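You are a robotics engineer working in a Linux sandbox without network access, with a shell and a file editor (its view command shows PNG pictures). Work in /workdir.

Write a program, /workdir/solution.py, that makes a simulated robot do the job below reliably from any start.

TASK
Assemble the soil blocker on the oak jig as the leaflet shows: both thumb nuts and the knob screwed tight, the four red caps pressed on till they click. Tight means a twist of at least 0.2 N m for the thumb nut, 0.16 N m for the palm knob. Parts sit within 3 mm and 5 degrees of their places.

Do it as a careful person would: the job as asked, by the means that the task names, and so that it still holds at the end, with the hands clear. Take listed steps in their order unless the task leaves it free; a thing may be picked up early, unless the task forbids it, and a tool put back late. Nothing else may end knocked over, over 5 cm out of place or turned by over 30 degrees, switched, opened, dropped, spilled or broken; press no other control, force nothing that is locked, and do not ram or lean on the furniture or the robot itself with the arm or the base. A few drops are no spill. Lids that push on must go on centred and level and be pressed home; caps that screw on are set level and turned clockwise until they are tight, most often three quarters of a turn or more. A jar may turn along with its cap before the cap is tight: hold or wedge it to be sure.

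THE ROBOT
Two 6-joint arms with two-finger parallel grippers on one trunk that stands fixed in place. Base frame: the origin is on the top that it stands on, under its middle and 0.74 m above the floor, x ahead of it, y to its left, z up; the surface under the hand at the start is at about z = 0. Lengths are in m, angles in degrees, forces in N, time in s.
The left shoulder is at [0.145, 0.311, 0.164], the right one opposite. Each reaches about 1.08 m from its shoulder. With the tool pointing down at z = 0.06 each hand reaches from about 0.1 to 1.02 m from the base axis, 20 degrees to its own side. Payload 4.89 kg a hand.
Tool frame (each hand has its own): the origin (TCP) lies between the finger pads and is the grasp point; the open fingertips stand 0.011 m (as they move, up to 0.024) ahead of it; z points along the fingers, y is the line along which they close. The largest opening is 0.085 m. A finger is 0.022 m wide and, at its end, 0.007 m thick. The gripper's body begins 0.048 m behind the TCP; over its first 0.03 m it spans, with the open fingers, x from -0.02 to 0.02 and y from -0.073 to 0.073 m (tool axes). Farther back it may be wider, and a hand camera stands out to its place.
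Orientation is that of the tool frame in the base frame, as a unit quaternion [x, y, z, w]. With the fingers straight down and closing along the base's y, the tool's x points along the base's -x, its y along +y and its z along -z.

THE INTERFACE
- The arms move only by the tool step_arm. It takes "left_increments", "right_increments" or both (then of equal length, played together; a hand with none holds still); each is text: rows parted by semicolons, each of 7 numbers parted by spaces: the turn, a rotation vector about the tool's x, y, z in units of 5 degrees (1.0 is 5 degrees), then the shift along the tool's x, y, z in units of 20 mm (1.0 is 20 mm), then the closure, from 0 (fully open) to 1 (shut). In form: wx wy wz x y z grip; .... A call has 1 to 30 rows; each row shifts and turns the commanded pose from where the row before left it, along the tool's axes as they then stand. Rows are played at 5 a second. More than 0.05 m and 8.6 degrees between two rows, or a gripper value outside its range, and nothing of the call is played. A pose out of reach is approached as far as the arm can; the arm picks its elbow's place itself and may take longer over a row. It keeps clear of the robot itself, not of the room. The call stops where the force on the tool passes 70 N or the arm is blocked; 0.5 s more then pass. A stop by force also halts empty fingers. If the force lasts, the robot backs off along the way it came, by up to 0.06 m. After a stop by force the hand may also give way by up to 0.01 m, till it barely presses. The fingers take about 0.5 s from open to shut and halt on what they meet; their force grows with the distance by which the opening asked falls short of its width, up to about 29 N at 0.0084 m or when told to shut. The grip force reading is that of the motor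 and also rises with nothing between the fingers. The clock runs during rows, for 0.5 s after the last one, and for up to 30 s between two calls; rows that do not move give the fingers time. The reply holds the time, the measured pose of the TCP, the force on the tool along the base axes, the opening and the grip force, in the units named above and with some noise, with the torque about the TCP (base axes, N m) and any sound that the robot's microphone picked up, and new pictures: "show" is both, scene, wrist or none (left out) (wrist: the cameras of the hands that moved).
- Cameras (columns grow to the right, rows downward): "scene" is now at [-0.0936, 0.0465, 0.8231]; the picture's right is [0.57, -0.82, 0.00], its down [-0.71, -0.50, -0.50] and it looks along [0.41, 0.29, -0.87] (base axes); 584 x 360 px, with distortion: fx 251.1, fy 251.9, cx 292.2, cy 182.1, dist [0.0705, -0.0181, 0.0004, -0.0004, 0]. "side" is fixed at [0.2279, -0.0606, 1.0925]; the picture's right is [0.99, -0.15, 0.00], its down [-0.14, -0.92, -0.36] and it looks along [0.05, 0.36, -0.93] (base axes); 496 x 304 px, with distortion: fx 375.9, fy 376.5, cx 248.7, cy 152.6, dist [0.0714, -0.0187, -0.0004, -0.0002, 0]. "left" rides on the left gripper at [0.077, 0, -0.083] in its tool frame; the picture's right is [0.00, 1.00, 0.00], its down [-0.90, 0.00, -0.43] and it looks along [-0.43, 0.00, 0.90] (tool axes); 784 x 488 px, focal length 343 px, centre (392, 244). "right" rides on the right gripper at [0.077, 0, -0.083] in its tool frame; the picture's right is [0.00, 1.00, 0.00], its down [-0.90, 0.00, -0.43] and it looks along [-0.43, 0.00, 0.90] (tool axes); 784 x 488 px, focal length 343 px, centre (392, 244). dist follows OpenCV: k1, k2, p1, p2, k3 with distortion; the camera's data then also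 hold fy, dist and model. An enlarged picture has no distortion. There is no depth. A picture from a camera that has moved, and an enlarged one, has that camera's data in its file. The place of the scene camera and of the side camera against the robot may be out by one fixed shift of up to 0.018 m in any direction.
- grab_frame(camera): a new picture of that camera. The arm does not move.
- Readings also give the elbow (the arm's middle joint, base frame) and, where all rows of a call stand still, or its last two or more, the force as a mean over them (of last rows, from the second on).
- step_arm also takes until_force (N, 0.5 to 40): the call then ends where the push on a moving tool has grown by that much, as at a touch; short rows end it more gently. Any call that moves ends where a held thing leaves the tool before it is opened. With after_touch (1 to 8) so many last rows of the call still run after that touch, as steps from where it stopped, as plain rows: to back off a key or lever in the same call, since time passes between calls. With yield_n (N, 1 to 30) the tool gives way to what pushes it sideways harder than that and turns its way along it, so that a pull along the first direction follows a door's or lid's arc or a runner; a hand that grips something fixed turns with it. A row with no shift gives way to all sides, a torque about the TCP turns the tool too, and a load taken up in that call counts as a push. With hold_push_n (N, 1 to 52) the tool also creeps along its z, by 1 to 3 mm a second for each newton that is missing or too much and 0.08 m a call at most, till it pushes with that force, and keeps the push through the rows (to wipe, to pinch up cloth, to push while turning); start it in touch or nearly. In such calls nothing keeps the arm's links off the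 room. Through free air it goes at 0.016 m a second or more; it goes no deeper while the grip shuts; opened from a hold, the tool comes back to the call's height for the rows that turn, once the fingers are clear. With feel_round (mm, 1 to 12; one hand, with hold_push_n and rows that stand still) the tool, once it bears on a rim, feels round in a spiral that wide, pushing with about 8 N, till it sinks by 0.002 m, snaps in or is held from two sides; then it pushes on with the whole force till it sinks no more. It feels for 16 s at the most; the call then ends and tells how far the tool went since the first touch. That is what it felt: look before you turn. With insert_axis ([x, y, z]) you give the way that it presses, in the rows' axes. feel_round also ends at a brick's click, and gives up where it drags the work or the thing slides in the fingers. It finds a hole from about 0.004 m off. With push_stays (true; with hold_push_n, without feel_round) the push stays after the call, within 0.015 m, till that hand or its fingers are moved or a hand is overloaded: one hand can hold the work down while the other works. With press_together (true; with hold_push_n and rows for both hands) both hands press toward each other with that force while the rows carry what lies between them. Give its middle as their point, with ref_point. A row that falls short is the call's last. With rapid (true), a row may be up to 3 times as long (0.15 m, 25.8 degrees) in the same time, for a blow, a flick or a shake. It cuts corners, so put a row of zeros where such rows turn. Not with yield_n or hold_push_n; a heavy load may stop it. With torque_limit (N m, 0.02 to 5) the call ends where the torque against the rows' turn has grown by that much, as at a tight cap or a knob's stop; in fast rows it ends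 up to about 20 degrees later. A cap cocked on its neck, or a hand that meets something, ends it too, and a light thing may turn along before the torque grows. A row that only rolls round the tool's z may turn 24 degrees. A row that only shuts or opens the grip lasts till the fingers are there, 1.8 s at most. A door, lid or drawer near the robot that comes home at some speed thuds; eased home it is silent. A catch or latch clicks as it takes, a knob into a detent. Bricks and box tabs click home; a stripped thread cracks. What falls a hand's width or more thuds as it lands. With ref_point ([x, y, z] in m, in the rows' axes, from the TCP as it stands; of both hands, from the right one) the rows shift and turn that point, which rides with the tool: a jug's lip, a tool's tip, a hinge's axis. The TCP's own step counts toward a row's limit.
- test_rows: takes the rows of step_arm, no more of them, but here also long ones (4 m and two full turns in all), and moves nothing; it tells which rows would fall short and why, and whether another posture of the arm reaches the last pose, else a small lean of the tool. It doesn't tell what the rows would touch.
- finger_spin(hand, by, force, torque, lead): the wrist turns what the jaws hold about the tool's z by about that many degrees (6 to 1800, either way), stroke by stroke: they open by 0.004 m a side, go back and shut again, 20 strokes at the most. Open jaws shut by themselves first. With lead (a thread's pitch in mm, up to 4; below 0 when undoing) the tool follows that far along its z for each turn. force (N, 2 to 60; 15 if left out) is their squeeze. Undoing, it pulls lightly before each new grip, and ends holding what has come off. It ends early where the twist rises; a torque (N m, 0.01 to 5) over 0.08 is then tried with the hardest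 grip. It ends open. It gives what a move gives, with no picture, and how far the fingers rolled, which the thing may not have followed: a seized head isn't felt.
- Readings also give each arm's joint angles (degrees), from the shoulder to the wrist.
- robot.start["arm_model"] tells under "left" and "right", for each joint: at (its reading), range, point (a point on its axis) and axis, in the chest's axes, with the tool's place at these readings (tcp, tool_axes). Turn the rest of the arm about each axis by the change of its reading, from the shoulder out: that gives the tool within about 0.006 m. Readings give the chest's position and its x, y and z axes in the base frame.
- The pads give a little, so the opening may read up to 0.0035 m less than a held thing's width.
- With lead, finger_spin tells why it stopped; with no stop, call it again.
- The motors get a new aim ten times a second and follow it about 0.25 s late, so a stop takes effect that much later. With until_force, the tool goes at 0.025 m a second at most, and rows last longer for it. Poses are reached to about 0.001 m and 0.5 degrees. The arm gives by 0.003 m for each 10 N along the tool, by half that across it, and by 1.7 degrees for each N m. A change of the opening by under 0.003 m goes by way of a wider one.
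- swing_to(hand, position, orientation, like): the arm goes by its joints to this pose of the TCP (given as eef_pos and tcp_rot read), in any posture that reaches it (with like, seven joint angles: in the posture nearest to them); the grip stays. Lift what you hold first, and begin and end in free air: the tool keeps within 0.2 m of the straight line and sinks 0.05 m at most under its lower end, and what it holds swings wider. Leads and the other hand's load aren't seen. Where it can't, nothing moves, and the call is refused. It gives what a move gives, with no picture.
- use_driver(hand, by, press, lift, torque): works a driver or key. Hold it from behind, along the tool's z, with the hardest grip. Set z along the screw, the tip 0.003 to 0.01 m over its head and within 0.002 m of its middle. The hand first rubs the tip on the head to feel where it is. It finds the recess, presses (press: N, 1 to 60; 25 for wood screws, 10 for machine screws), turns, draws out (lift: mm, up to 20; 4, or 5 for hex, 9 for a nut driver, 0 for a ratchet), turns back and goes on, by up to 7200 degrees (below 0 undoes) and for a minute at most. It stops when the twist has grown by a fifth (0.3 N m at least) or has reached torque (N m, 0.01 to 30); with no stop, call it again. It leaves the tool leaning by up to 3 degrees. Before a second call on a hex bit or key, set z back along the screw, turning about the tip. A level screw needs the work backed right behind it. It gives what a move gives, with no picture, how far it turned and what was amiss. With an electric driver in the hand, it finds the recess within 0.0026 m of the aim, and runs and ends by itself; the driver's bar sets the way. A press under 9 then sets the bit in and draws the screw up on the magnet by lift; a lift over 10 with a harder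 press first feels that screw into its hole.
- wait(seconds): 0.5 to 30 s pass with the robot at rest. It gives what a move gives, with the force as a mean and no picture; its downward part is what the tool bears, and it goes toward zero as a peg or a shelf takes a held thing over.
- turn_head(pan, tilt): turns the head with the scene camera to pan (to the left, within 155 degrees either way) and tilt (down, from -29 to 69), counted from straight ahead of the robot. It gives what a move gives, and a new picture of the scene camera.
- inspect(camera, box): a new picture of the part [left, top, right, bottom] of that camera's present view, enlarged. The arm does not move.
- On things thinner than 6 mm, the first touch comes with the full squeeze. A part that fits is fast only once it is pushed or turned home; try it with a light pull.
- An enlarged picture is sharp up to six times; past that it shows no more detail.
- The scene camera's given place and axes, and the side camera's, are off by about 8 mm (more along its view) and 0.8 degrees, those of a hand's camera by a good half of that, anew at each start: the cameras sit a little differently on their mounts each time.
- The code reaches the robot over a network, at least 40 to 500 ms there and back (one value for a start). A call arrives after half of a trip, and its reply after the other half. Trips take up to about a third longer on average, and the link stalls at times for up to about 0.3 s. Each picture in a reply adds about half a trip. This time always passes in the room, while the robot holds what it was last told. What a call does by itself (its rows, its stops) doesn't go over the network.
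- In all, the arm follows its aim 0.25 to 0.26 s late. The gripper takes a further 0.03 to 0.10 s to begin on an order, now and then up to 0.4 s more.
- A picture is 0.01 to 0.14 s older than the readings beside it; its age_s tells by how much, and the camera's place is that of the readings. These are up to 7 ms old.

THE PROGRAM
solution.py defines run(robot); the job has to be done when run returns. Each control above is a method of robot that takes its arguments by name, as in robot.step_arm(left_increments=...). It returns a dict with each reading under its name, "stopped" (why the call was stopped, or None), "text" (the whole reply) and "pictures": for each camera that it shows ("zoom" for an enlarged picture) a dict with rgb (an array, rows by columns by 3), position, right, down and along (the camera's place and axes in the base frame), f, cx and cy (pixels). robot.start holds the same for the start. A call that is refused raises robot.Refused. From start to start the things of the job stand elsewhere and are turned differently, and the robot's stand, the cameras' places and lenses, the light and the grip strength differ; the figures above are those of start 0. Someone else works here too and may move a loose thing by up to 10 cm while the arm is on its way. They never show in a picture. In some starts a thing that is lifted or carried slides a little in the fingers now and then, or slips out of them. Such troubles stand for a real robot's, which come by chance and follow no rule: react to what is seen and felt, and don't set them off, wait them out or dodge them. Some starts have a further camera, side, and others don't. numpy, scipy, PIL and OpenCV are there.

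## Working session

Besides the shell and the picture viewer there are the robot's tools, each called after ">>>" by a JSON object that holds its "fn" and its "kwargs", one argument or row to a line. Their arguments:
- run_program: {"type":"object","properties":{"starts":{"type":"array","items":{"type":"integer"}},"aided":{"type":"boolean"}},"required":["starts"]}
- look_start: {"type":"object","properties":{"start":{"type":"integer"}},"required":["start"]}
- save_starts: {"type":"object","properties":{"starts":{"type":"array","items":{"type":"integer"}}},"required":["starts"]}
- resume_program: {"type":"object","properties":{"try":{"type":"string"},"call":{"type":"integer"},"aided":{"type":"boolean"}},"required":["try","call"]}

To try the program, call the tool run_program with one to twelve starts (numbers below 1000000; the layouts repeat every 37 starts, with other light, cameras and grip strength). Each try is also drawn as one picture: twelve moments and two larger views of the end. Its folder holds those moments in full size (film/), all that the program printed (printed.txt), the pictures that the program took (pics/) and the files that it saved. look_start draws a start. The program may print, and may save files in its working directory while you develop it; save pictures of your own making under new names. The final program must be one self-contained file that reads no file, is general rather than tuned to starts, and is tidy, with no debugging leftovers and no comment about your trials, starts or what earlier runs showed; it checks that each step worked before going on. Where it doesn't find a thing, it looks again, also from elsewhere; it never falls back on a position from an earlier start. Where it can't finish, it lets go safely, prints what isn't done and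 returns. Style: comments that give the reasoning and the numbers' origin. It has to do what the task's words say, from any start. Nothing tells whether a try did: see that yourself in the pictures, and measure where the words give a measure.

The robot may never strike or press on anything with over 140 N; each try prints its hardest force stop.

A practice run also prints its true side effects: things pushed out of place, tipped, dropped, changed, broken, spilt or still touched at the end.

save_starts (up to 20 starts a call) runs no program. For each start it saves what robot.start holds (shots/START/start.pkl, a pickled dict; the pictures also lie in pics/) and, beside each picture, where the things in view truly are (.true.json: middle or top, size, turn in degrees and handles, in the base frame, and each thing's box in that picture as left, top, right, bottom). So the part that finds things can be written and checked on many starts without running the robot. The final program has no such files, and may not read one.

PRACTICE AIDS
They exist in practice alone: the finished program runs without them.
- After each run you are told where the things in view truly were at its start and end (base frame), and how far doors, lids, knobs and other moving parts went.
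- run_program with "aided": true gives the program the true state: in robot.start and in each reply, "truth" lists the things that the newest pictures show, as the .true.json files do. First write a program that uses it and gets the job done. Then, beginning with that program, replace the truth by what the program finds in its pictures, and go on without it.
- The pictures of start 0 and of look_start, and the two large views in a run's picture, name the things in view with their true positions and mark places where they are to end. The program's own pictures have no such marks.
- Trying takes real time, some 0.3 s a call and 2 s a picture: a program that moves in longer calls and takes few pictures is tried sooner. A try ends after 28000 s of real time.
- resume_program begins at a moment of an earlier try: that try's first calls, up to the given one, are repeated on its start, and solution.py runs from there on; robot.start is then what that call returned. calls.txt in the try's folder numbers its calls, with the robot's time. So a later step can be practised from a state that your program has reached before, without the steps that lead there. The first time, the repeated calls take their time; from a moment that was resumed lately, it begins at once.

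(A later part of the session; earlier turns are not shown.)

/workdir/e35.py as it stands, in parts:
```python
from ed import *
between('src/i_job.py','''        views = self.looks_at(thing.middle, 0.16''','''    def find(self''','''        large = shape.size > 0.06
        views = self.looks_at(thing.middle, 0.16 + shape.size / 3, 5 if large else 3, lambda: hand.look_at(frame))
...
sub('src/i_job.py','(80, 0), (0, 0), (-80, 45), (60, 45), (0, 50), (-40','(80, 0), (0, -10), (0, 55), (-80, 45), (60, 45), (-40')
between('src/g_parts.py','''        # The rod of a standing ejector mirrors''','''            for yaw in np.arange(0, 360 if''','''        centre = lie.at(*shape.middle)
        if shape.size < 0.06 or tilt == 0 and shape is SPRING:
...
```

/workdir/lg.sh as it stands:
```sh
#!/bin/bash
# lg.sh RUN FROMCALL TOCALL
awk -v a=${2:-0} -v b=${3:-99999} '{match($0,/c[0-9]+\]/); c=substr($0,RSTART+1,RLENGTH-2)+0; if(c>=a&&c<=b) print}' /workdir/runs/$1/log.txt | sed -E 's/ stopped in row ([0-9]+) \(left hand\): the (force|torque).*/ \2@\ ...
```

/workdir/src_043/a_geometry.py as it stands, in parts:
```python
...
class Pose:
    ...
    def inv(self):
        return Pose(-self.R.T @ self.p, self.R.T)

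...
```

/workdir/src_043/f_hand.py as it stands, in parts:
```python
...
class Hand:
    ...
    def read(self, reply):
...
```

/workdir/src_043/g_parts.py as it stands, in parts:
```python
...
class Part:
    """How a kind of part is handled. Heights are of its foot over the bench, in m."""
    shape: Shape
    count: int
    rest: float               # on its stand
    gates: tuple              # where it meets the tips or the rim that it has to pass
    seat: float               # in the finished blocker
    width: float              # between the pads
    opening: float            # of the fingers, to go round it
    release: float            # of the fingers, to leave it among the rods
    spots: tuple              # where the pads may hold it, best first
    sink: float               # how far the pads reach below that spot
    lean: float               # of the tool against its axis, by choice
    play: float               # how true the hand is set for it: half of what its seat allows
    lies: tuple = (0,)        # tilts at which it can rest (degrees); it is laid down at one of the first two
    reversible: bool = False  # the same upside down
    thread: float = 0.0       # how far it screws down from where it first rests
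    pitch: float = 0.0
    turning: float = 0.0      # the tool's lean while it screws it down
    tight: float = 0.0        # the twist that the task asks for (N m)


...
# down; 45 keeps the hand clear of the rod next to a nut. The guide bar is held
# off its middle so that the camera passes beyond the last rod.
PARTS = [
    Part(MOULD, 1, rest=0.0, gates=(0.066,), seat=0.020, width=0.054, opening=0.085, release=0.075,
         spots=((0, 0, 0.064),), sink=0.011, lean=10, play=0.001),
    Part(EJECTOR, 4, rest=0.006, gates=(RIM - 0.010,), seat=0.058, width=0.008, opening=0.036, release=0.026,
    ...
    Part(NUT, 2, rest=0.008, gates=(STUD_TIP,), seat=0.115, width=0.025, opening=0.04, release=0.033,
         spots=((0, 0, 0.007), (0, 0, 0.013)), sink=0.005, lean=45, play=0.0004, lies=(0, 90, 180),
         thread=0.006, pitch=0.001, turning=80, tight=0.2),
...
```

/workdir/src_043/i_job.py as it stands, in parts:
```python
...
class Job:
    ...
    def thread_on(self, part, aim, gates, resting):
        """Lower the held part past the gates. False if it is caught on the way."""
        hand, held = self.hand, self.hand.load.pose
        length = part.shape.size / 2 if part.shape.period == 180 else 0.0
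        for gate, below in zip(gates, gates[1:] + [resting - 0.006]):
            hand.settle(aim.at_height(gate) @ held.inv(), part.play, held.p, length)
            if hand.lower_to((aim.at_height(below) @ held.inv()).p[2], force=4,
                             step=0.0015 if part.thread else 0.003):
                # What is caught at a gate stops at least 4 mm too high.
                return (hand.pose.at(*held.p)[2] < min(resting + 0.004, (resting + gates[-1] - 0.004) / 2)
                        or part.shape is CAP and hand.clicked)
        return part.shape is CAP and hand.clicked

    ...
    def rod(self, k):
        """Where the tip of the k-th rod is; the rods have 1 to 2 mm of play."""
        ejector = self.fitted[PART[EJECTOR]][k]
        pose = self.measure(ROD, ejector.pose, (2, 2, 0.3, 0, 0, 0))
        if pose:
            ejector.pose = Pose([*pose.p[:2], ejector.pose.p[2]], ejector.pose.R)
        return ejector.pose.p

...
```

```bash
cd /workdir; grep -E "EXP|held|CRASH" runs/046_start9/log.txt | sed -E 's/stopped in row/r/; s/ +/ /g' | paste - - | cut -c1-250 | head -70
```

```text
[ 52 c40] held True slid [-0.6 -0.2 -0. ] turn [ 0. -0.5 0.1]	[ 58 c44] held True slid [-0.6 -0.1 0. ] turn [ 0.1 -0.3 0.1]
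[ 62 c47] EXP 4 0.49 0.18 -> 0.11 0.06 55.2 [ 0.8 -1.2 -5.7] 0.0535 [-90. 0.2 10.5] r 7 (le	[ 64 c49] held True slid [-0.6 -0.1 -0. ] turn [ 0.1 -0.4 0.1]
[ 70 c51] EXP 8 -0.21 -0.63 -> 1.59 -0.03 19.1 [-0.7 -0.1 -3.1] 0.0535 [-90.1 -0.2 10.4] r 19 (l	[ 73 c53] held True slid [-0.5 -0.1 -0. ] turn [ 0.1 -0.8 0.1]
[ 78 c55] EXP 12 0.68 -0.12 -> 0.18 -0.12 19.1 [-1.1 0.4 -3.7] 0.0535 [-90.1 -0.2 10.4] r 19 (l	[ 81 c57] held True slid [-0.5 -0.2 0. ] turn [ 0.1 -0.7 0.1]
[ 87 c59] EXP 4 -0.61 0.09 -> -0.62 -0.11 19.7 [-0.1 0. -5.4] 0.0535 [-90. -0.1 11. ] r 19 (l	[ 89 c61] held True slid [-0.5 -0.1 0. ] turn [ 0.1 -1.1 0.1]
[ 96 c64] EXP 8 -0.04 -0.35 -> -0.20 0.35 19.2 [ 0.1 -0.6 -2.8] 0.0535 [-89.9 -0.2 11.5] r 20 (l	[ 99 c66] held True slid [-0.5 -0.2 0. ] turn [ 0.1 -1.8 0.1]
[ 105 c68] EXP 12 0.85 -0.22 -> 1.43 0.09 19.1 [-0.7 -0.8 -2.3] 0.0535 [-90. -0.1 11.8] r 19 (l	[ 107 c70] held True slid [-0.6 -0.1 0. ] turn [ 0.1 -2.2 0.1]
[ 111 c72] EXP 4 0.50 -0.01 -> 0.62 0.23 41.4 [-0.6 -1.1 -5.3] 0.0535 [-90. 0.1 12.3] r 11 (l	[ 114 c74] held True slid [-0.6 -0.1 0. ] turn [ 0. -2.5 0.1]
[ 119 c76] EXP 8 0.59 -0.46 -> -0.91 -0.16 18.9 [ 0.7 0.4 -1. ] 0.0535 [-90. 0.1 12.3] r 19 (l	[ 122 c78] held True slid [-0.6 -0.1 0. ] turn [ 0.1 -2.6 0.1]
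[ 129 c81] EXP 12 0.22 -0.26 -> 1.60 -0.04 19.1 [-0.2 -0.3 -2.2] 0.0535 [-90. -0.1 12.6] r 19 (l	[ 131 c83] held True slid [-0.6 -0.1 0. ] turn [ 0.1 -3. 0.1]
[ 137 c85] EXP 4 -0.12 -0.30 -> -0.62 -0.12 23.9 [ 1.3 -0.6 -6.1] 0.0535 [-90. -0.2 12.5] r 17 (l	[ 139 c87] held True slid [-0.6 -0.1 0. ] turn [ 0.1 -3. 0.1]
[ 147 c91] EXP 8 -0.40 0.25 -> 0.50 -0.34 19.0 [ 0.3 0.7 -2.7] 0.0535 [-90.1 -0.1 12.8] r 19 (l	[ 150 c93] held True slid [-0.6 -0.1 0. ] turn [ 0.1 -3. 0.1]
[ 157 c97] EXP 12 0.39 0.43 -> 0.19 0.55 18.9 [-0.5 -0.6 -1.4] 0.0535 [-90. 0. 13.3] r 19 (l	[ 160 c99] held True slid [-0.7 -0.1 0. ] turn [ 0.1 -3.6 0.1]
[ 166 c101] EXP 4 0.15 0.11 -> 0.44 -0.10 18.8 [-0.3 0.3 -5. ] 0.0535 [-90. 0.2 13.7] r 19 (l	[ 168 c103] held True slid [-0.6 -0.1 0. ] turn [ 0. -3.9 0.2]
[ 175 c106] EXP 8 -0.00 0.34 -> 0.92 0.66 19.1 [-0.6 -0.5 -3.2] 0.0535 [-90. -0.3 14.1] r 19 (l	[ 178 c108] held True slid [-0.7 -0.1 0. ] turn [ 0. -4.3 0.2]
[ 185 c111] EXP 12 -0.50 0.09 -> 1.08 -0.20 18.8 [ 0.7 1.1 -2.6] 0.0535 [-90.1 0.2 14.3] r 19 (l	[ 187 c113] held True slid [-0.7 -0.1 0.1] turn [ 0. -4.6 0.2]
[ 196 c119] EXP 4 0.25 0.14 -> -0.44 -0.08 34.2 [ 0.3 -0.6 -3.9] 0.0535 [-90. 0. 14.1] r 14 (l	[ 198 c121] held True slid [-0.8 -0.1 0.1] turn [-0. -4.7 0.2]
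[ 207 c126] EXP 8 0.77 -0.41 -> -0.95 -0.32 19.1 [-0.8 -1.7 0.7] 0.0535 [-90. 0.1 14.9] 	[ 209 c128] held True slid [-0.8 -0.1 0.1] turn [-0. -5.4 0.2]
[ 216 c131] EXP 12 -0.69 0.01 -> -0.98 0.01 18.9 [-1.1 0.4 -1.3] 0.0535 [-90.1 -0. 15.6] 	[ 218 c133] held True slid [-1. -0.1 0.1] turn [ 0. -5.9 0.2]
[ 224 c135] EXP 4 0.63 -0.27 -> 1.64 -0.77 19.1 [-0.4 0.9 -2.5] 0.0535 [-90.1 -0. 15.6] r 19 (l	[ 226 c137] held False slid [-1. -0.1 0.1] turn [-0. -6. 0.1]
[ 234 c141] EXP 8 -0.21 0.19 -> -0.17 0.54 19.0 [ 0.1 -0.2 -3.6] 0.0535 [-90. 0.1 16. ] 	[ 236 c143] held False slid [-1. -0.1 0.1] turn [ 0.1 -6.3 0.1]
[ 242 c145] EXP 12 -0.08 -0.50 -> -0.88 0.30 19.1 [ 2.8 -1.4 -2.9] 0.0535 [-90. 0.1 16. ] 	[ 244 c147] held False slid [-0.9 -0.1 0.1] turn [ 0.1 -6.2 0.1]
[ 248 c149] EXP 4 0.17 0.50 -> 0.18 0.36 51.5 [ 0. -0.9 -5.3] 0.0535 [-90. -0.2 16.2] r 8 (le	[ 250 c151] held False slid [-0.9 -0.1 0.1] turn [ 0.1 -6.3 0.1]
[ 257 c154] EXP 8 -0.23 -0.54 -> 0.78 0.15 19.0 [0. 1.8 2.5] 0.0535 [-90. -0.2 16.1] 	[ 259 c156] held False slid [-0.9 -0.1 0.1] turn [ 0.1 -6.3 0.1]
[ 264 c158] EXP 12 0.49 -0.27 -> -0.31 -0.57 19.0 [-0.9 -0.3 -3.9] 0.0535 [-90. -0.2 16.2] 	[ 267 c160] held False slid [-0.9 -0.1 0.1] turn [ 0.1 -6.4 0.1]
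[ 273 c163] EXP 4 -0.20 0.48 -> -0.70 -1.02 19.8 [ 0.2 0.8 -4.3] 0.0535 [-89.9 0. 16.8] 	[ 276 c165] held False slid [-0.9 -0.1 0.1] turn [ 0. -6.6 0.1]
[ 285 c171] EXP 8 -0.30 -0.18 -> 0.17 -0.29 19.2 [-0.1 0.1 -4.3] 0.0535 [-90.1 -0.1 16.7] 	[ 288 c173] held False slid [-0.9 -0.1 0.1] turn [ 0. -6.8 0.1]
[ 293 c175] EXP 12 0.69 0.19 -> 0.59 -1.21 20.1 [ 1.1 -1. -4.8] 0.0535 [-90.1 0.2 16.7] 	[ 296 c177] held False slid [-0.9 -0.1 0.1] turn [ 0. -6.8 0.1]
[ 298 c179] EXP 4 0.39 0.70 -> 0.41 0.19 57.4 [-0.6 -0.7 -5.7] 0.0535 [-89.9 0.2 16.6] r 6 (le	[ 300 c181] held False slid [-1. -0.1 0.1] turn [ 0. -7. 0.1]
[ 307 c184] EXP 8 -0.26 0.49 -> 0.14 -0.43 20.4 [ 0.6 -0.2 -5.2] 0.0535 [-90.1 -0. 16.9] 	[ 309 c186] held False slid [-1.1 -0.1 0.1] turn [ 0. -7.2 0.1]
[ 316 c189] EXP 12 0.86 0.07 -> -0.15 0.57 20.1 [ 1. 0.2 -5. ] 0.0535 [-90. -0.2 17.2] 	[ 318 c191] held False slid [-1. -0.1 0.1] turn [ 0. -7.6 0.1]
[ 322 c193] EXP 4 0.52 -0.26 -> 0.83 0.51 43.5 [ 0.5 -1. -4.2] 0.0535 [-89.9 0.3 17.5] r 11 (l	[ 324 c195] held False slid [-1.1 -0.1 0.1] turn [ 0. -7.9 0.1]
[ 331 c198] EXP 8 -0.03 0.29 -> 0.99 0.49 20.9 [ 0.1 -1.1 -5. ] 0.0535 [-89.9 0. 17.9] 	[ 333 c200] held False slid [-1.1 -0.1 0.1] turn [ 0. -8.2 0.1]
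[ 337 c203] EXP 12 0.49 0.68 -> 0.69 0.38 60.4 [ 0.3 -0.1 -4.4] 0.0535 [-89.9 0.1 18. ] r 6 (le	[ 339 c205] held False slid [-1.1 -0.1 0.1] turn [ 0. -8.3 0.1]
[ 347 c210] EXP 4 0.26 0.70 -> 0.58 -0.40 20.5 [ 0. 0.3 -6.1] 0.0535 [-89.9 0.1 18. ] 	[ 349 c212] held False slid [-1.1 -0.1 0.1] turn [ 0. -8.3 0.1]
[ 355 c214] EXP 8 0.15 0.37 -> -1.05 0.17 22.1 [ 0.3 0.3 -5. ] 0.0535 [-90. -0.1 18.5] 	[ 357 c216] held False slid [-1.1 -0.1 0.1] turn [-0. -8.4 0.1]
[ 364 c219] EXP 12 -0.06 0.15 -> -0.96 0.44 22.2 [ 0.5 -0.7 -3.9] 0.0535 [-90. -0.2 18.3] 	
```

```bash
cd /workdir; cat ed.py; python - <<'EOF'
import re
p='src/g_parts.py'; s=open(p).read()
s=s.replace('''    lies: tuple = (0,) ''','''    push: float = 4.0         # the most that it is pushed with on the way down (N)
    lies: tuple = (0,) ''')
s=s.replace("sink=0.011, lean=10, play=0.001),","sink=0.011, lean=10, play=0.001, push=9),")
s=s.replace("lean=45, play=0.0004, lies=(0, 90, 180),","lean=45, play=0.0004, push=10, lies=(0, 90, 180),")
s=s.replace("# off its middle so that the camera passes beyond the last rod.\n","# off its middle so that the camera passes beyond the last rod. The mould and the\n# nuts are steered in by chamfers, which takes a firmer push than the others need.\n")
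open(p,'w').write(s)
p='src/i_job.py'; s=open(p).read()
s=s.replace("@ held.inv()).p[2], force=4,","@ held.inv()).p[2], force=part.push,")
open(p,'w').write(s)
EOF
for r in runs/043_start*; do echo $r; awk '/strokes knob/{p=1} p' $r/log.txt | grep -E "stroke |tighten|-> " | tail -4 | sed -E 's/ +/ /g' | cut -c1-220; done
```

```text
def sub(f,a,b,n=1):
    f='/workdir/'+f
    s=open(f).read(); assert s.count(a)>=1,(f,a)
    assert n==0 or s.count(a)==n,(f,a,s.count(a)); open(f,'w').write(s.replace(a,b))
def between(f,a,b,new):
    """replace from the start of a up to (not including) b"""
    f='/workdir/'+f
    s=open(f).read(); i=s.index(a); j=s.index(b,i+1) if b else len(s); open(f,'w').write(s[:i]+new+s[j:])
runs/043_start10
[ 1487 c853] stroke 1 0.04 f 0.0411 open 0.03 c [263.4 469.8 197.3]
[ 1576 c877] stroke 9 0.02 f 0.0418 open 0.01 c [263.3 469.9 193.7]
[ 1666 c904] stroke 17 -0.01! 0.05 0.20 0.29 f 0.0412 open 0.01 c [263.3 470. 190.2]
[ 1673 c909] -> 0.17 0.27[263.3 470. 190.1] y-0.1 t0.0 
runs/043_start11
[ 1888 c1093] stroke 9 0.03 f 0.0419 open 0.03 c [262.3 470. 193.8]
[ 1973 c1117] stroke 17 0.06 f 0.0418 open -0.01 c [262.3 470. 190.3]
[ 1984 c1123] stroke 18 0.00! 0.05 0.23 0.25 f 0.0414 open -0.01 c [262.4 470. 190.1]
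[ 1991 c1128] -> 0.09 0.29[262.4 469.9 190.1] y0.1 t0.0 
runs/043_start13
[ 1926 c1139] stroke 9 -0.01 f 0.0416 open 0.01 c [264.5 471.1 193.8]
[ 2011 c1163] stroke 17 0.03 f 0.0417 open -0.00 c [264.3 471.2 190.3]
[ 2019 c1168] stroke 18 -0.03! 0.06 0.28 f 0.0417 open 0.02 c [264.3 471.1 190.2]
[ 2027 c1173] -> 0.08 0.24[264.3 471.1 190.1] y0.1 t0.0 
runs/043_start14
[ 1724 c955] stroke 9 0.01 f 0.0412 open 0.01 c [262.6 469.1 193.8]
[ 1811 c979] stroke 17 0.05 f 0.0414 open -0.01 c [262.7 469. 190.3]
[ 1820 c985] stroke 18 0.04! 0.05 0.20 0.24 f 0.0416 open 0.01 c [262.7 469.1 190.2]
[ 1829 c991] -> 0.13 0.20 0.28[262.7 469.1 190.1] y-0.1 t0.0 
runs/043_start17
[ 1406 c867] stroke 1 -0.02 f 0.0414 open 0.00 c [263.3 469.2 197.3]
[ 1492 c891] stroke 9 0.05 f 0.0414 open -0.03 c [263.5 469.3 193.7]
[ 1579 c918] stroke 17 0.00! 0.22 0.22 0.26 f 0.0412 open 0.01 c [263.4 469.4 190.2]
[ 1587 c924] -> 0.08 0.23 0.30[263.3 469.4 190.1] y-0.0 t0.0 
runs/043_start6
[ 1436 c896] stroke 1 0.06 f 0.0412 open 0.01 c [263.6 469.5 197.3]
[ 1522 c920] stroke 9 0.01 f 0.0413 open 0.01 c [263.7 469.5 193.7]
[ 1609 c946] stroke 17 -0.03! 0.05 0.24 f 0.0409 open 0.04 c [263.8 469.5 190.2]
[ 1617 c952] -> 0.05 0.21 0.26[263.8 469.5 190.1] y0.2 t0.0 
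runs/043_start7
[ 1510 c882] stroke 9 0.06 f 0.041 open -0.03 c [263.3 472.1 193.8]
[ 1594 c906] stroke 17 0.02 f 0.042 open 0.01 c [263.5 472.1 190.3]
[ 1603 c912] stroke 18 0.06! 0.05 0.23 0.27 f 0.0415 open -0.01 c [263.5 472.2 190.2]
[ 1611 c918] -> 0.05 0.22 0.29[263.5 472.2 190.1] y0.3 t0.0 
runs/043_start9
[ 1780 c1171] stroke 1 0.06 f 0.0412 open 0.02 c [263.8 469.5 197.3]
[ 1866 c1195] stroke 9 0.02 f 0.0416 open 0.03 c [263.5 469.7 193.7]
[ 1951 c1221] stroke 17 -0.01! 0.04 0.25 f 0.0415 open -0.05 c [263.4 469.8 190.2]
[ 1959 c1227] -> 0.04 0.24 0.28[263.4 469.7 190.1] y0.2 t0.0 
```

View /workdir/runs/043_start11/film.png

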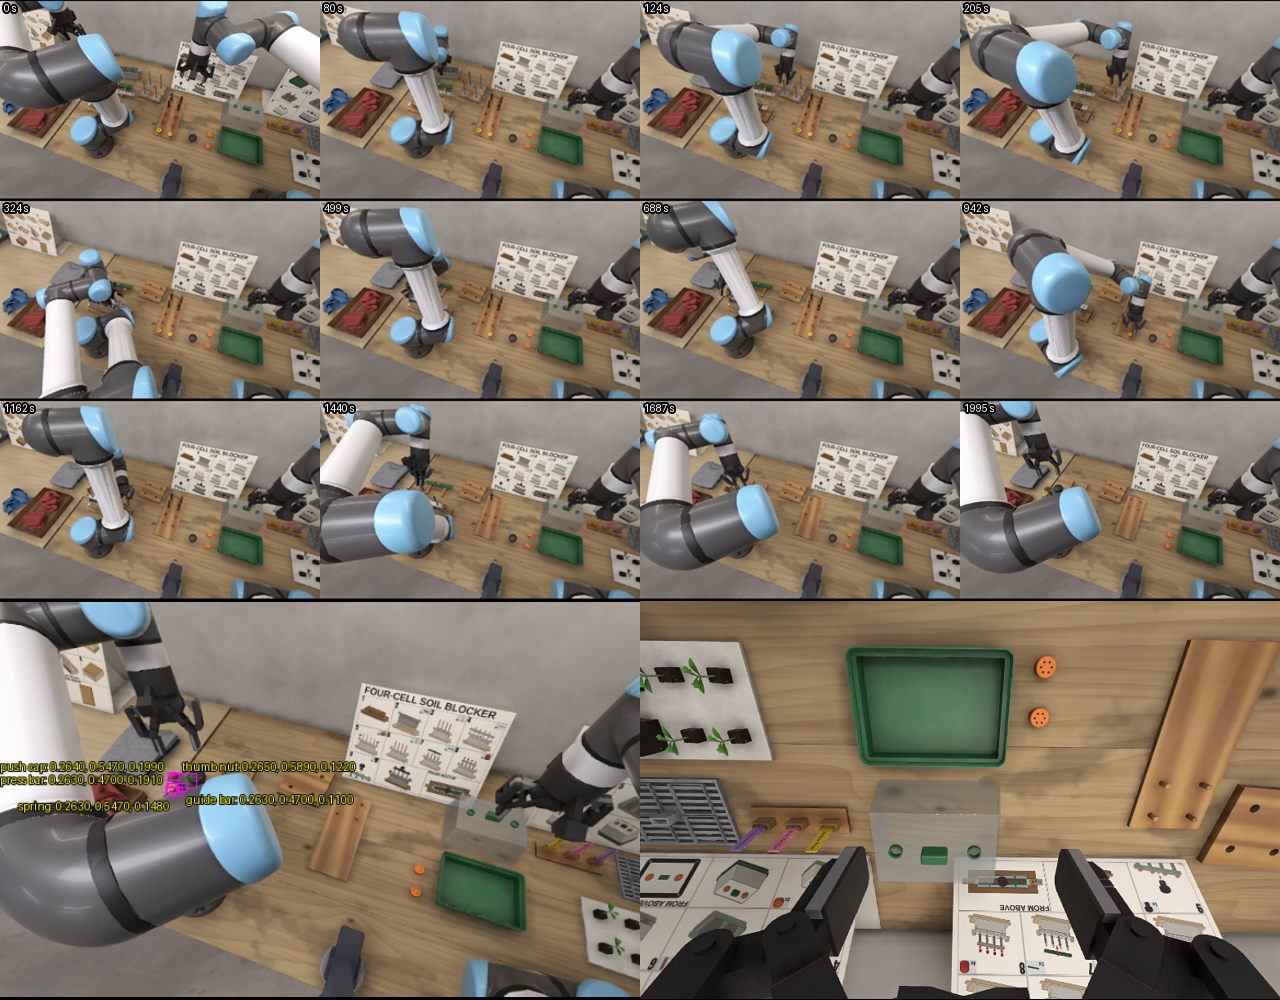

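```bash
cd /workdir; cat h1.py; cat harness.py; cat dl.sh
```

```text
SEED = 2; TIGHTEN = False
def DROPS(start): return {'mould': 0, 'ejector': 0.25, 'guide bar': 0.3, 'thumb nut': 0.6, 'spring': 0.45, 'press bar': 0.3, 'cap': 0.6, 'knob': 1}
def LAST(start): return 'knob'


# ======== practice harness (never part of the final program): the program itself lets go of parts on the way
import os, re, random as _random
_start = int((re.findall(r'start(\d+)', os.getcwd()) or [0])[-1]); _rng = _random.Random(SEED * 1000 + _start)
_log('cwd', os.getcwd(), 'start', _start)
_H = {'armed': None, 'done': set()}
_hstep = Job.step
def _hs(s, part, k):
    key = (part.shape.name, k); _H['key'] = key
    if key not in _H['done']:
        _H['done'].add(key); _H['armed'] = None
        if _rng.random() < DROPS(_start).get(part.shape.name, 0):
            _H['armed'] = _rng.choice(['lift'] + ['travel'] * 8 + ['descent'])
    return _hstep(s, part, k)
Job.step = _hs
_hplay = Hand.play
def _hp(s, path, still=0, **o):
    f = sys._getframe(1); names = []
    while f and len(names) < 6: names.append(f.f_code.co_name); f = f.f_back
    phase = 'lift' if 'pick' in names and 'move' in names else 'travel' if 'travel' in names and 'insert' in names else 'descent' if 'thread_on' in names and 'feel' in names else None
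    if not (s.load and phase and phase == _H['armed']): return _hplay(s, path, still, **o)
    _H['armed'] = None; path = list(path); n = _rng.randrange(len(path) if phase != 'descent' else min(len(path), 3))
    load, s.load = s.load, None; ajar = max(0, 1 - (s.width + 0.004) / FULL_OPEN)
    _hplay(s, path[:n] + [(p, ajar) for p, _ in (path[n:] + path[-1:] * 2)[:2]], **o)
    _hplay(s, [(s.aim, ajar)], still=2); _hplay(s, [(s.aim, 1.0)], still=1)
    _log('HARNESS DROP', _H['key'], phase, n, len(path), 'from', s.pose.at(*load.middle) * 1000)
    raise Dropped()
Hand.play = _hp
_htighten = Job.tighten
def _ht(s, part, thing):
    if TIGHTEN: return _htighten(s, part, thing)
Job.tighten = _ht
_hassemble = Job.assemble
def _ha(s):
    _rng.seed(SEED * 100000 + int(sum(s.robot.start['left_eef_pos']) * 1e4)); s.survey(); gone = set()
    for part in PARTS:
        for k in range(s.done[part], part.count):
            s.failed = []
            try: ok = not (part.shape in (SPRING, CAP) and k in gone) and any(s.attempt(part, k) for _ in range(4))
            except Stuck as e: _log('STUCK', e); ok = False
            if not ok:
                _log('HARNESS GIVES UP', part.shape.name, k); print('gave up', part.shape.name, k)
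                if part.shape in (MOULD, GUIDE_BAR, PRESS_BAR): return
                if part.shape is EJECTOR: gone.add(k)
                if s.last_seen is None and s.loose[part] and s.loose[part][0].pose.tilt > 10: s.loose[part].append(s.loose[part].pop(0))
                s.last_seen = None
                if len(s.fitted[part]) == k:
                    x = {4: CELLS, 2: [STUD, -STUD], 1: [0]}[part.count][k]
                    s.fitted[part].append(Thing(part.shape, s.jig.pose @ Pose([x * MM, 0, part.seat])))
            s.done[part] += 1
        if part.shape.name == LAST(_start): return
Job.assemble = _ha
#!/bin/bash
# dl.sh RUN FROM TO: the recovery lines only
W=${W:-190} /workdir/lg.sh $1 $2 $3 | grep -vE "settle|fit measure|take_stock|-> bench|\] (examine|pick|insert|search) [a-z ]*$|! (step|insert|pick) Dropped|! step|test:|fit refit" | sed -E 's/ cpu [0-9]+ rss [0-9]+//; s/^\[ ?[0-9]+ /[/'
```

```bash
cd /workdir; awk '{l=length($0); if(l>100)a++; if(l>110)b++; if(l>120)c++} END{print a,b,c}' src/*.py; awk 'length($0)>110{print FILENAME":"FNR": "$0}' src/*.py; python -m pyflakes --version; python -m pycodestyle --version; python -m black --version; grep -n -i -E "trial|start [0-9]|earlier run|debug|practice" src/*.py
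```

```text
80 16 
src/a_geometry.py:101:     rows = max(np.linalg.norm(goal.p - start.p) / step, np.linalg.norm(attitude(goal) - attitude(start)) / turn)
src/b_shapes.py:190: EASEL = Thing(Shape("easel", 0, 0, [np.r_[block(190, 430, 0, 0), block(90, 430, 290, 290, x=50)]], spacing=50),
src/e_scan.py:120:             shift, slide, turn = random.normal(size=(3, 16, count, 3)) * np.linspace(0, spread, 16)[:, None, None]
src/e_scan.py:212:             turns = Rot.from_rotvec(np.outer(random.uniform(0, 2 * np.pi, count), UP)) * Rot.from_matrix(lie.R)
src/g_parts.py:35:          spots=[(0, 0, z * MM) for z in range(123, 26, -12)], sink=0.014, lean=25, play=0.0007, lies=(23, 98.7, 0)),
src/g_parts.py:42:          spots=((0, 0, 0.05), (0, 0, 0.033)), sink=0.014, lean=25, play=0.0006, lies=(0, 90), reversible=True),
src/h_plan.py:24:                and np.linalg.norm(joints[2] - ARM_BASE) < 0.8 - arc and joints[:, 0].max() < WALL - 0.065 - arc)
src/i_job.py:11: NUDGES = [(0, 0), (0, 0), (1, 0), (-1, 0), (0, 1), (0, -1), (1.5, 1.5), (-1.5, -1.5), (1.5, -1.5), (-1.5, 1.5)]
src/i_job.py:63:         if rise > 0.15 or wrist_joints(pose, spare=2) is None or not self.hand.reaches(pose.shifted(rise * UP)):
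src/i_job.py:162:         views = self.looks_at(thing.middle, 0.16 + shape.size / 3, 5 if large else 3, lambda: hand.look_at(frame))
src/i_job.py:186:         lumps = sorted(self.backdrop.lumps(views, self.things()), key=lambda lump: abs(np.log(len(lump) / volume)))
src/i_job.py:204:             area = [(max(low, at - 0.17), min(high, at + 0.17)) for at, (low, high) in zip(self.last_seen, BENCH)]
src/i_job.py:314:             return fit(load.shape, pose, [view], (2, 0.3, 2 if slide else 0.1, 0.3, 3 if swings[1:] else 0.1, 3),
src/i_job.py:342:                 if self.backdrop.plain_under(beyond) and all(other.gap(skin).min() > 0.006 for other in obstacles):
src/i_job.py:471:         tool = next((t for t in (grip_pose(top, down(yaw, lean), 0, 0) for lean in (0, 15, 30) for yaw in (-90, 0))
src/i_job.py:493:             arcs = [yaws[list(run)] for clear, run in itertools.groupby(range(len(yaws)), free.__getitem__) if clear]
src/g_parts.py:96:    def trial(guess, slack, reach, method=fit):
src/g_parts.py:107:    pose, _ = max((trial(guess, (6, 6, 6, 10, 10, 10), reach) for guess in guesses), key=lambda f: f[1])
src/g_parts.py:109:    pose, quality = max((trial(pose @ Pose([0, 0, 0], spin(roll)), (4, 4, 4, 5, 5, 5), min(reach, 0.004),
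src/g_parts.py:115:        return trial(pose.turned(pose.at(*shape.middle), turn.as_matrix()), (3, 3, 3, 0, 0, 3), 0.004)
python3.13: No module named pyflakes
python3.13: No module named pycodestyle
python3.13: No module named black
```

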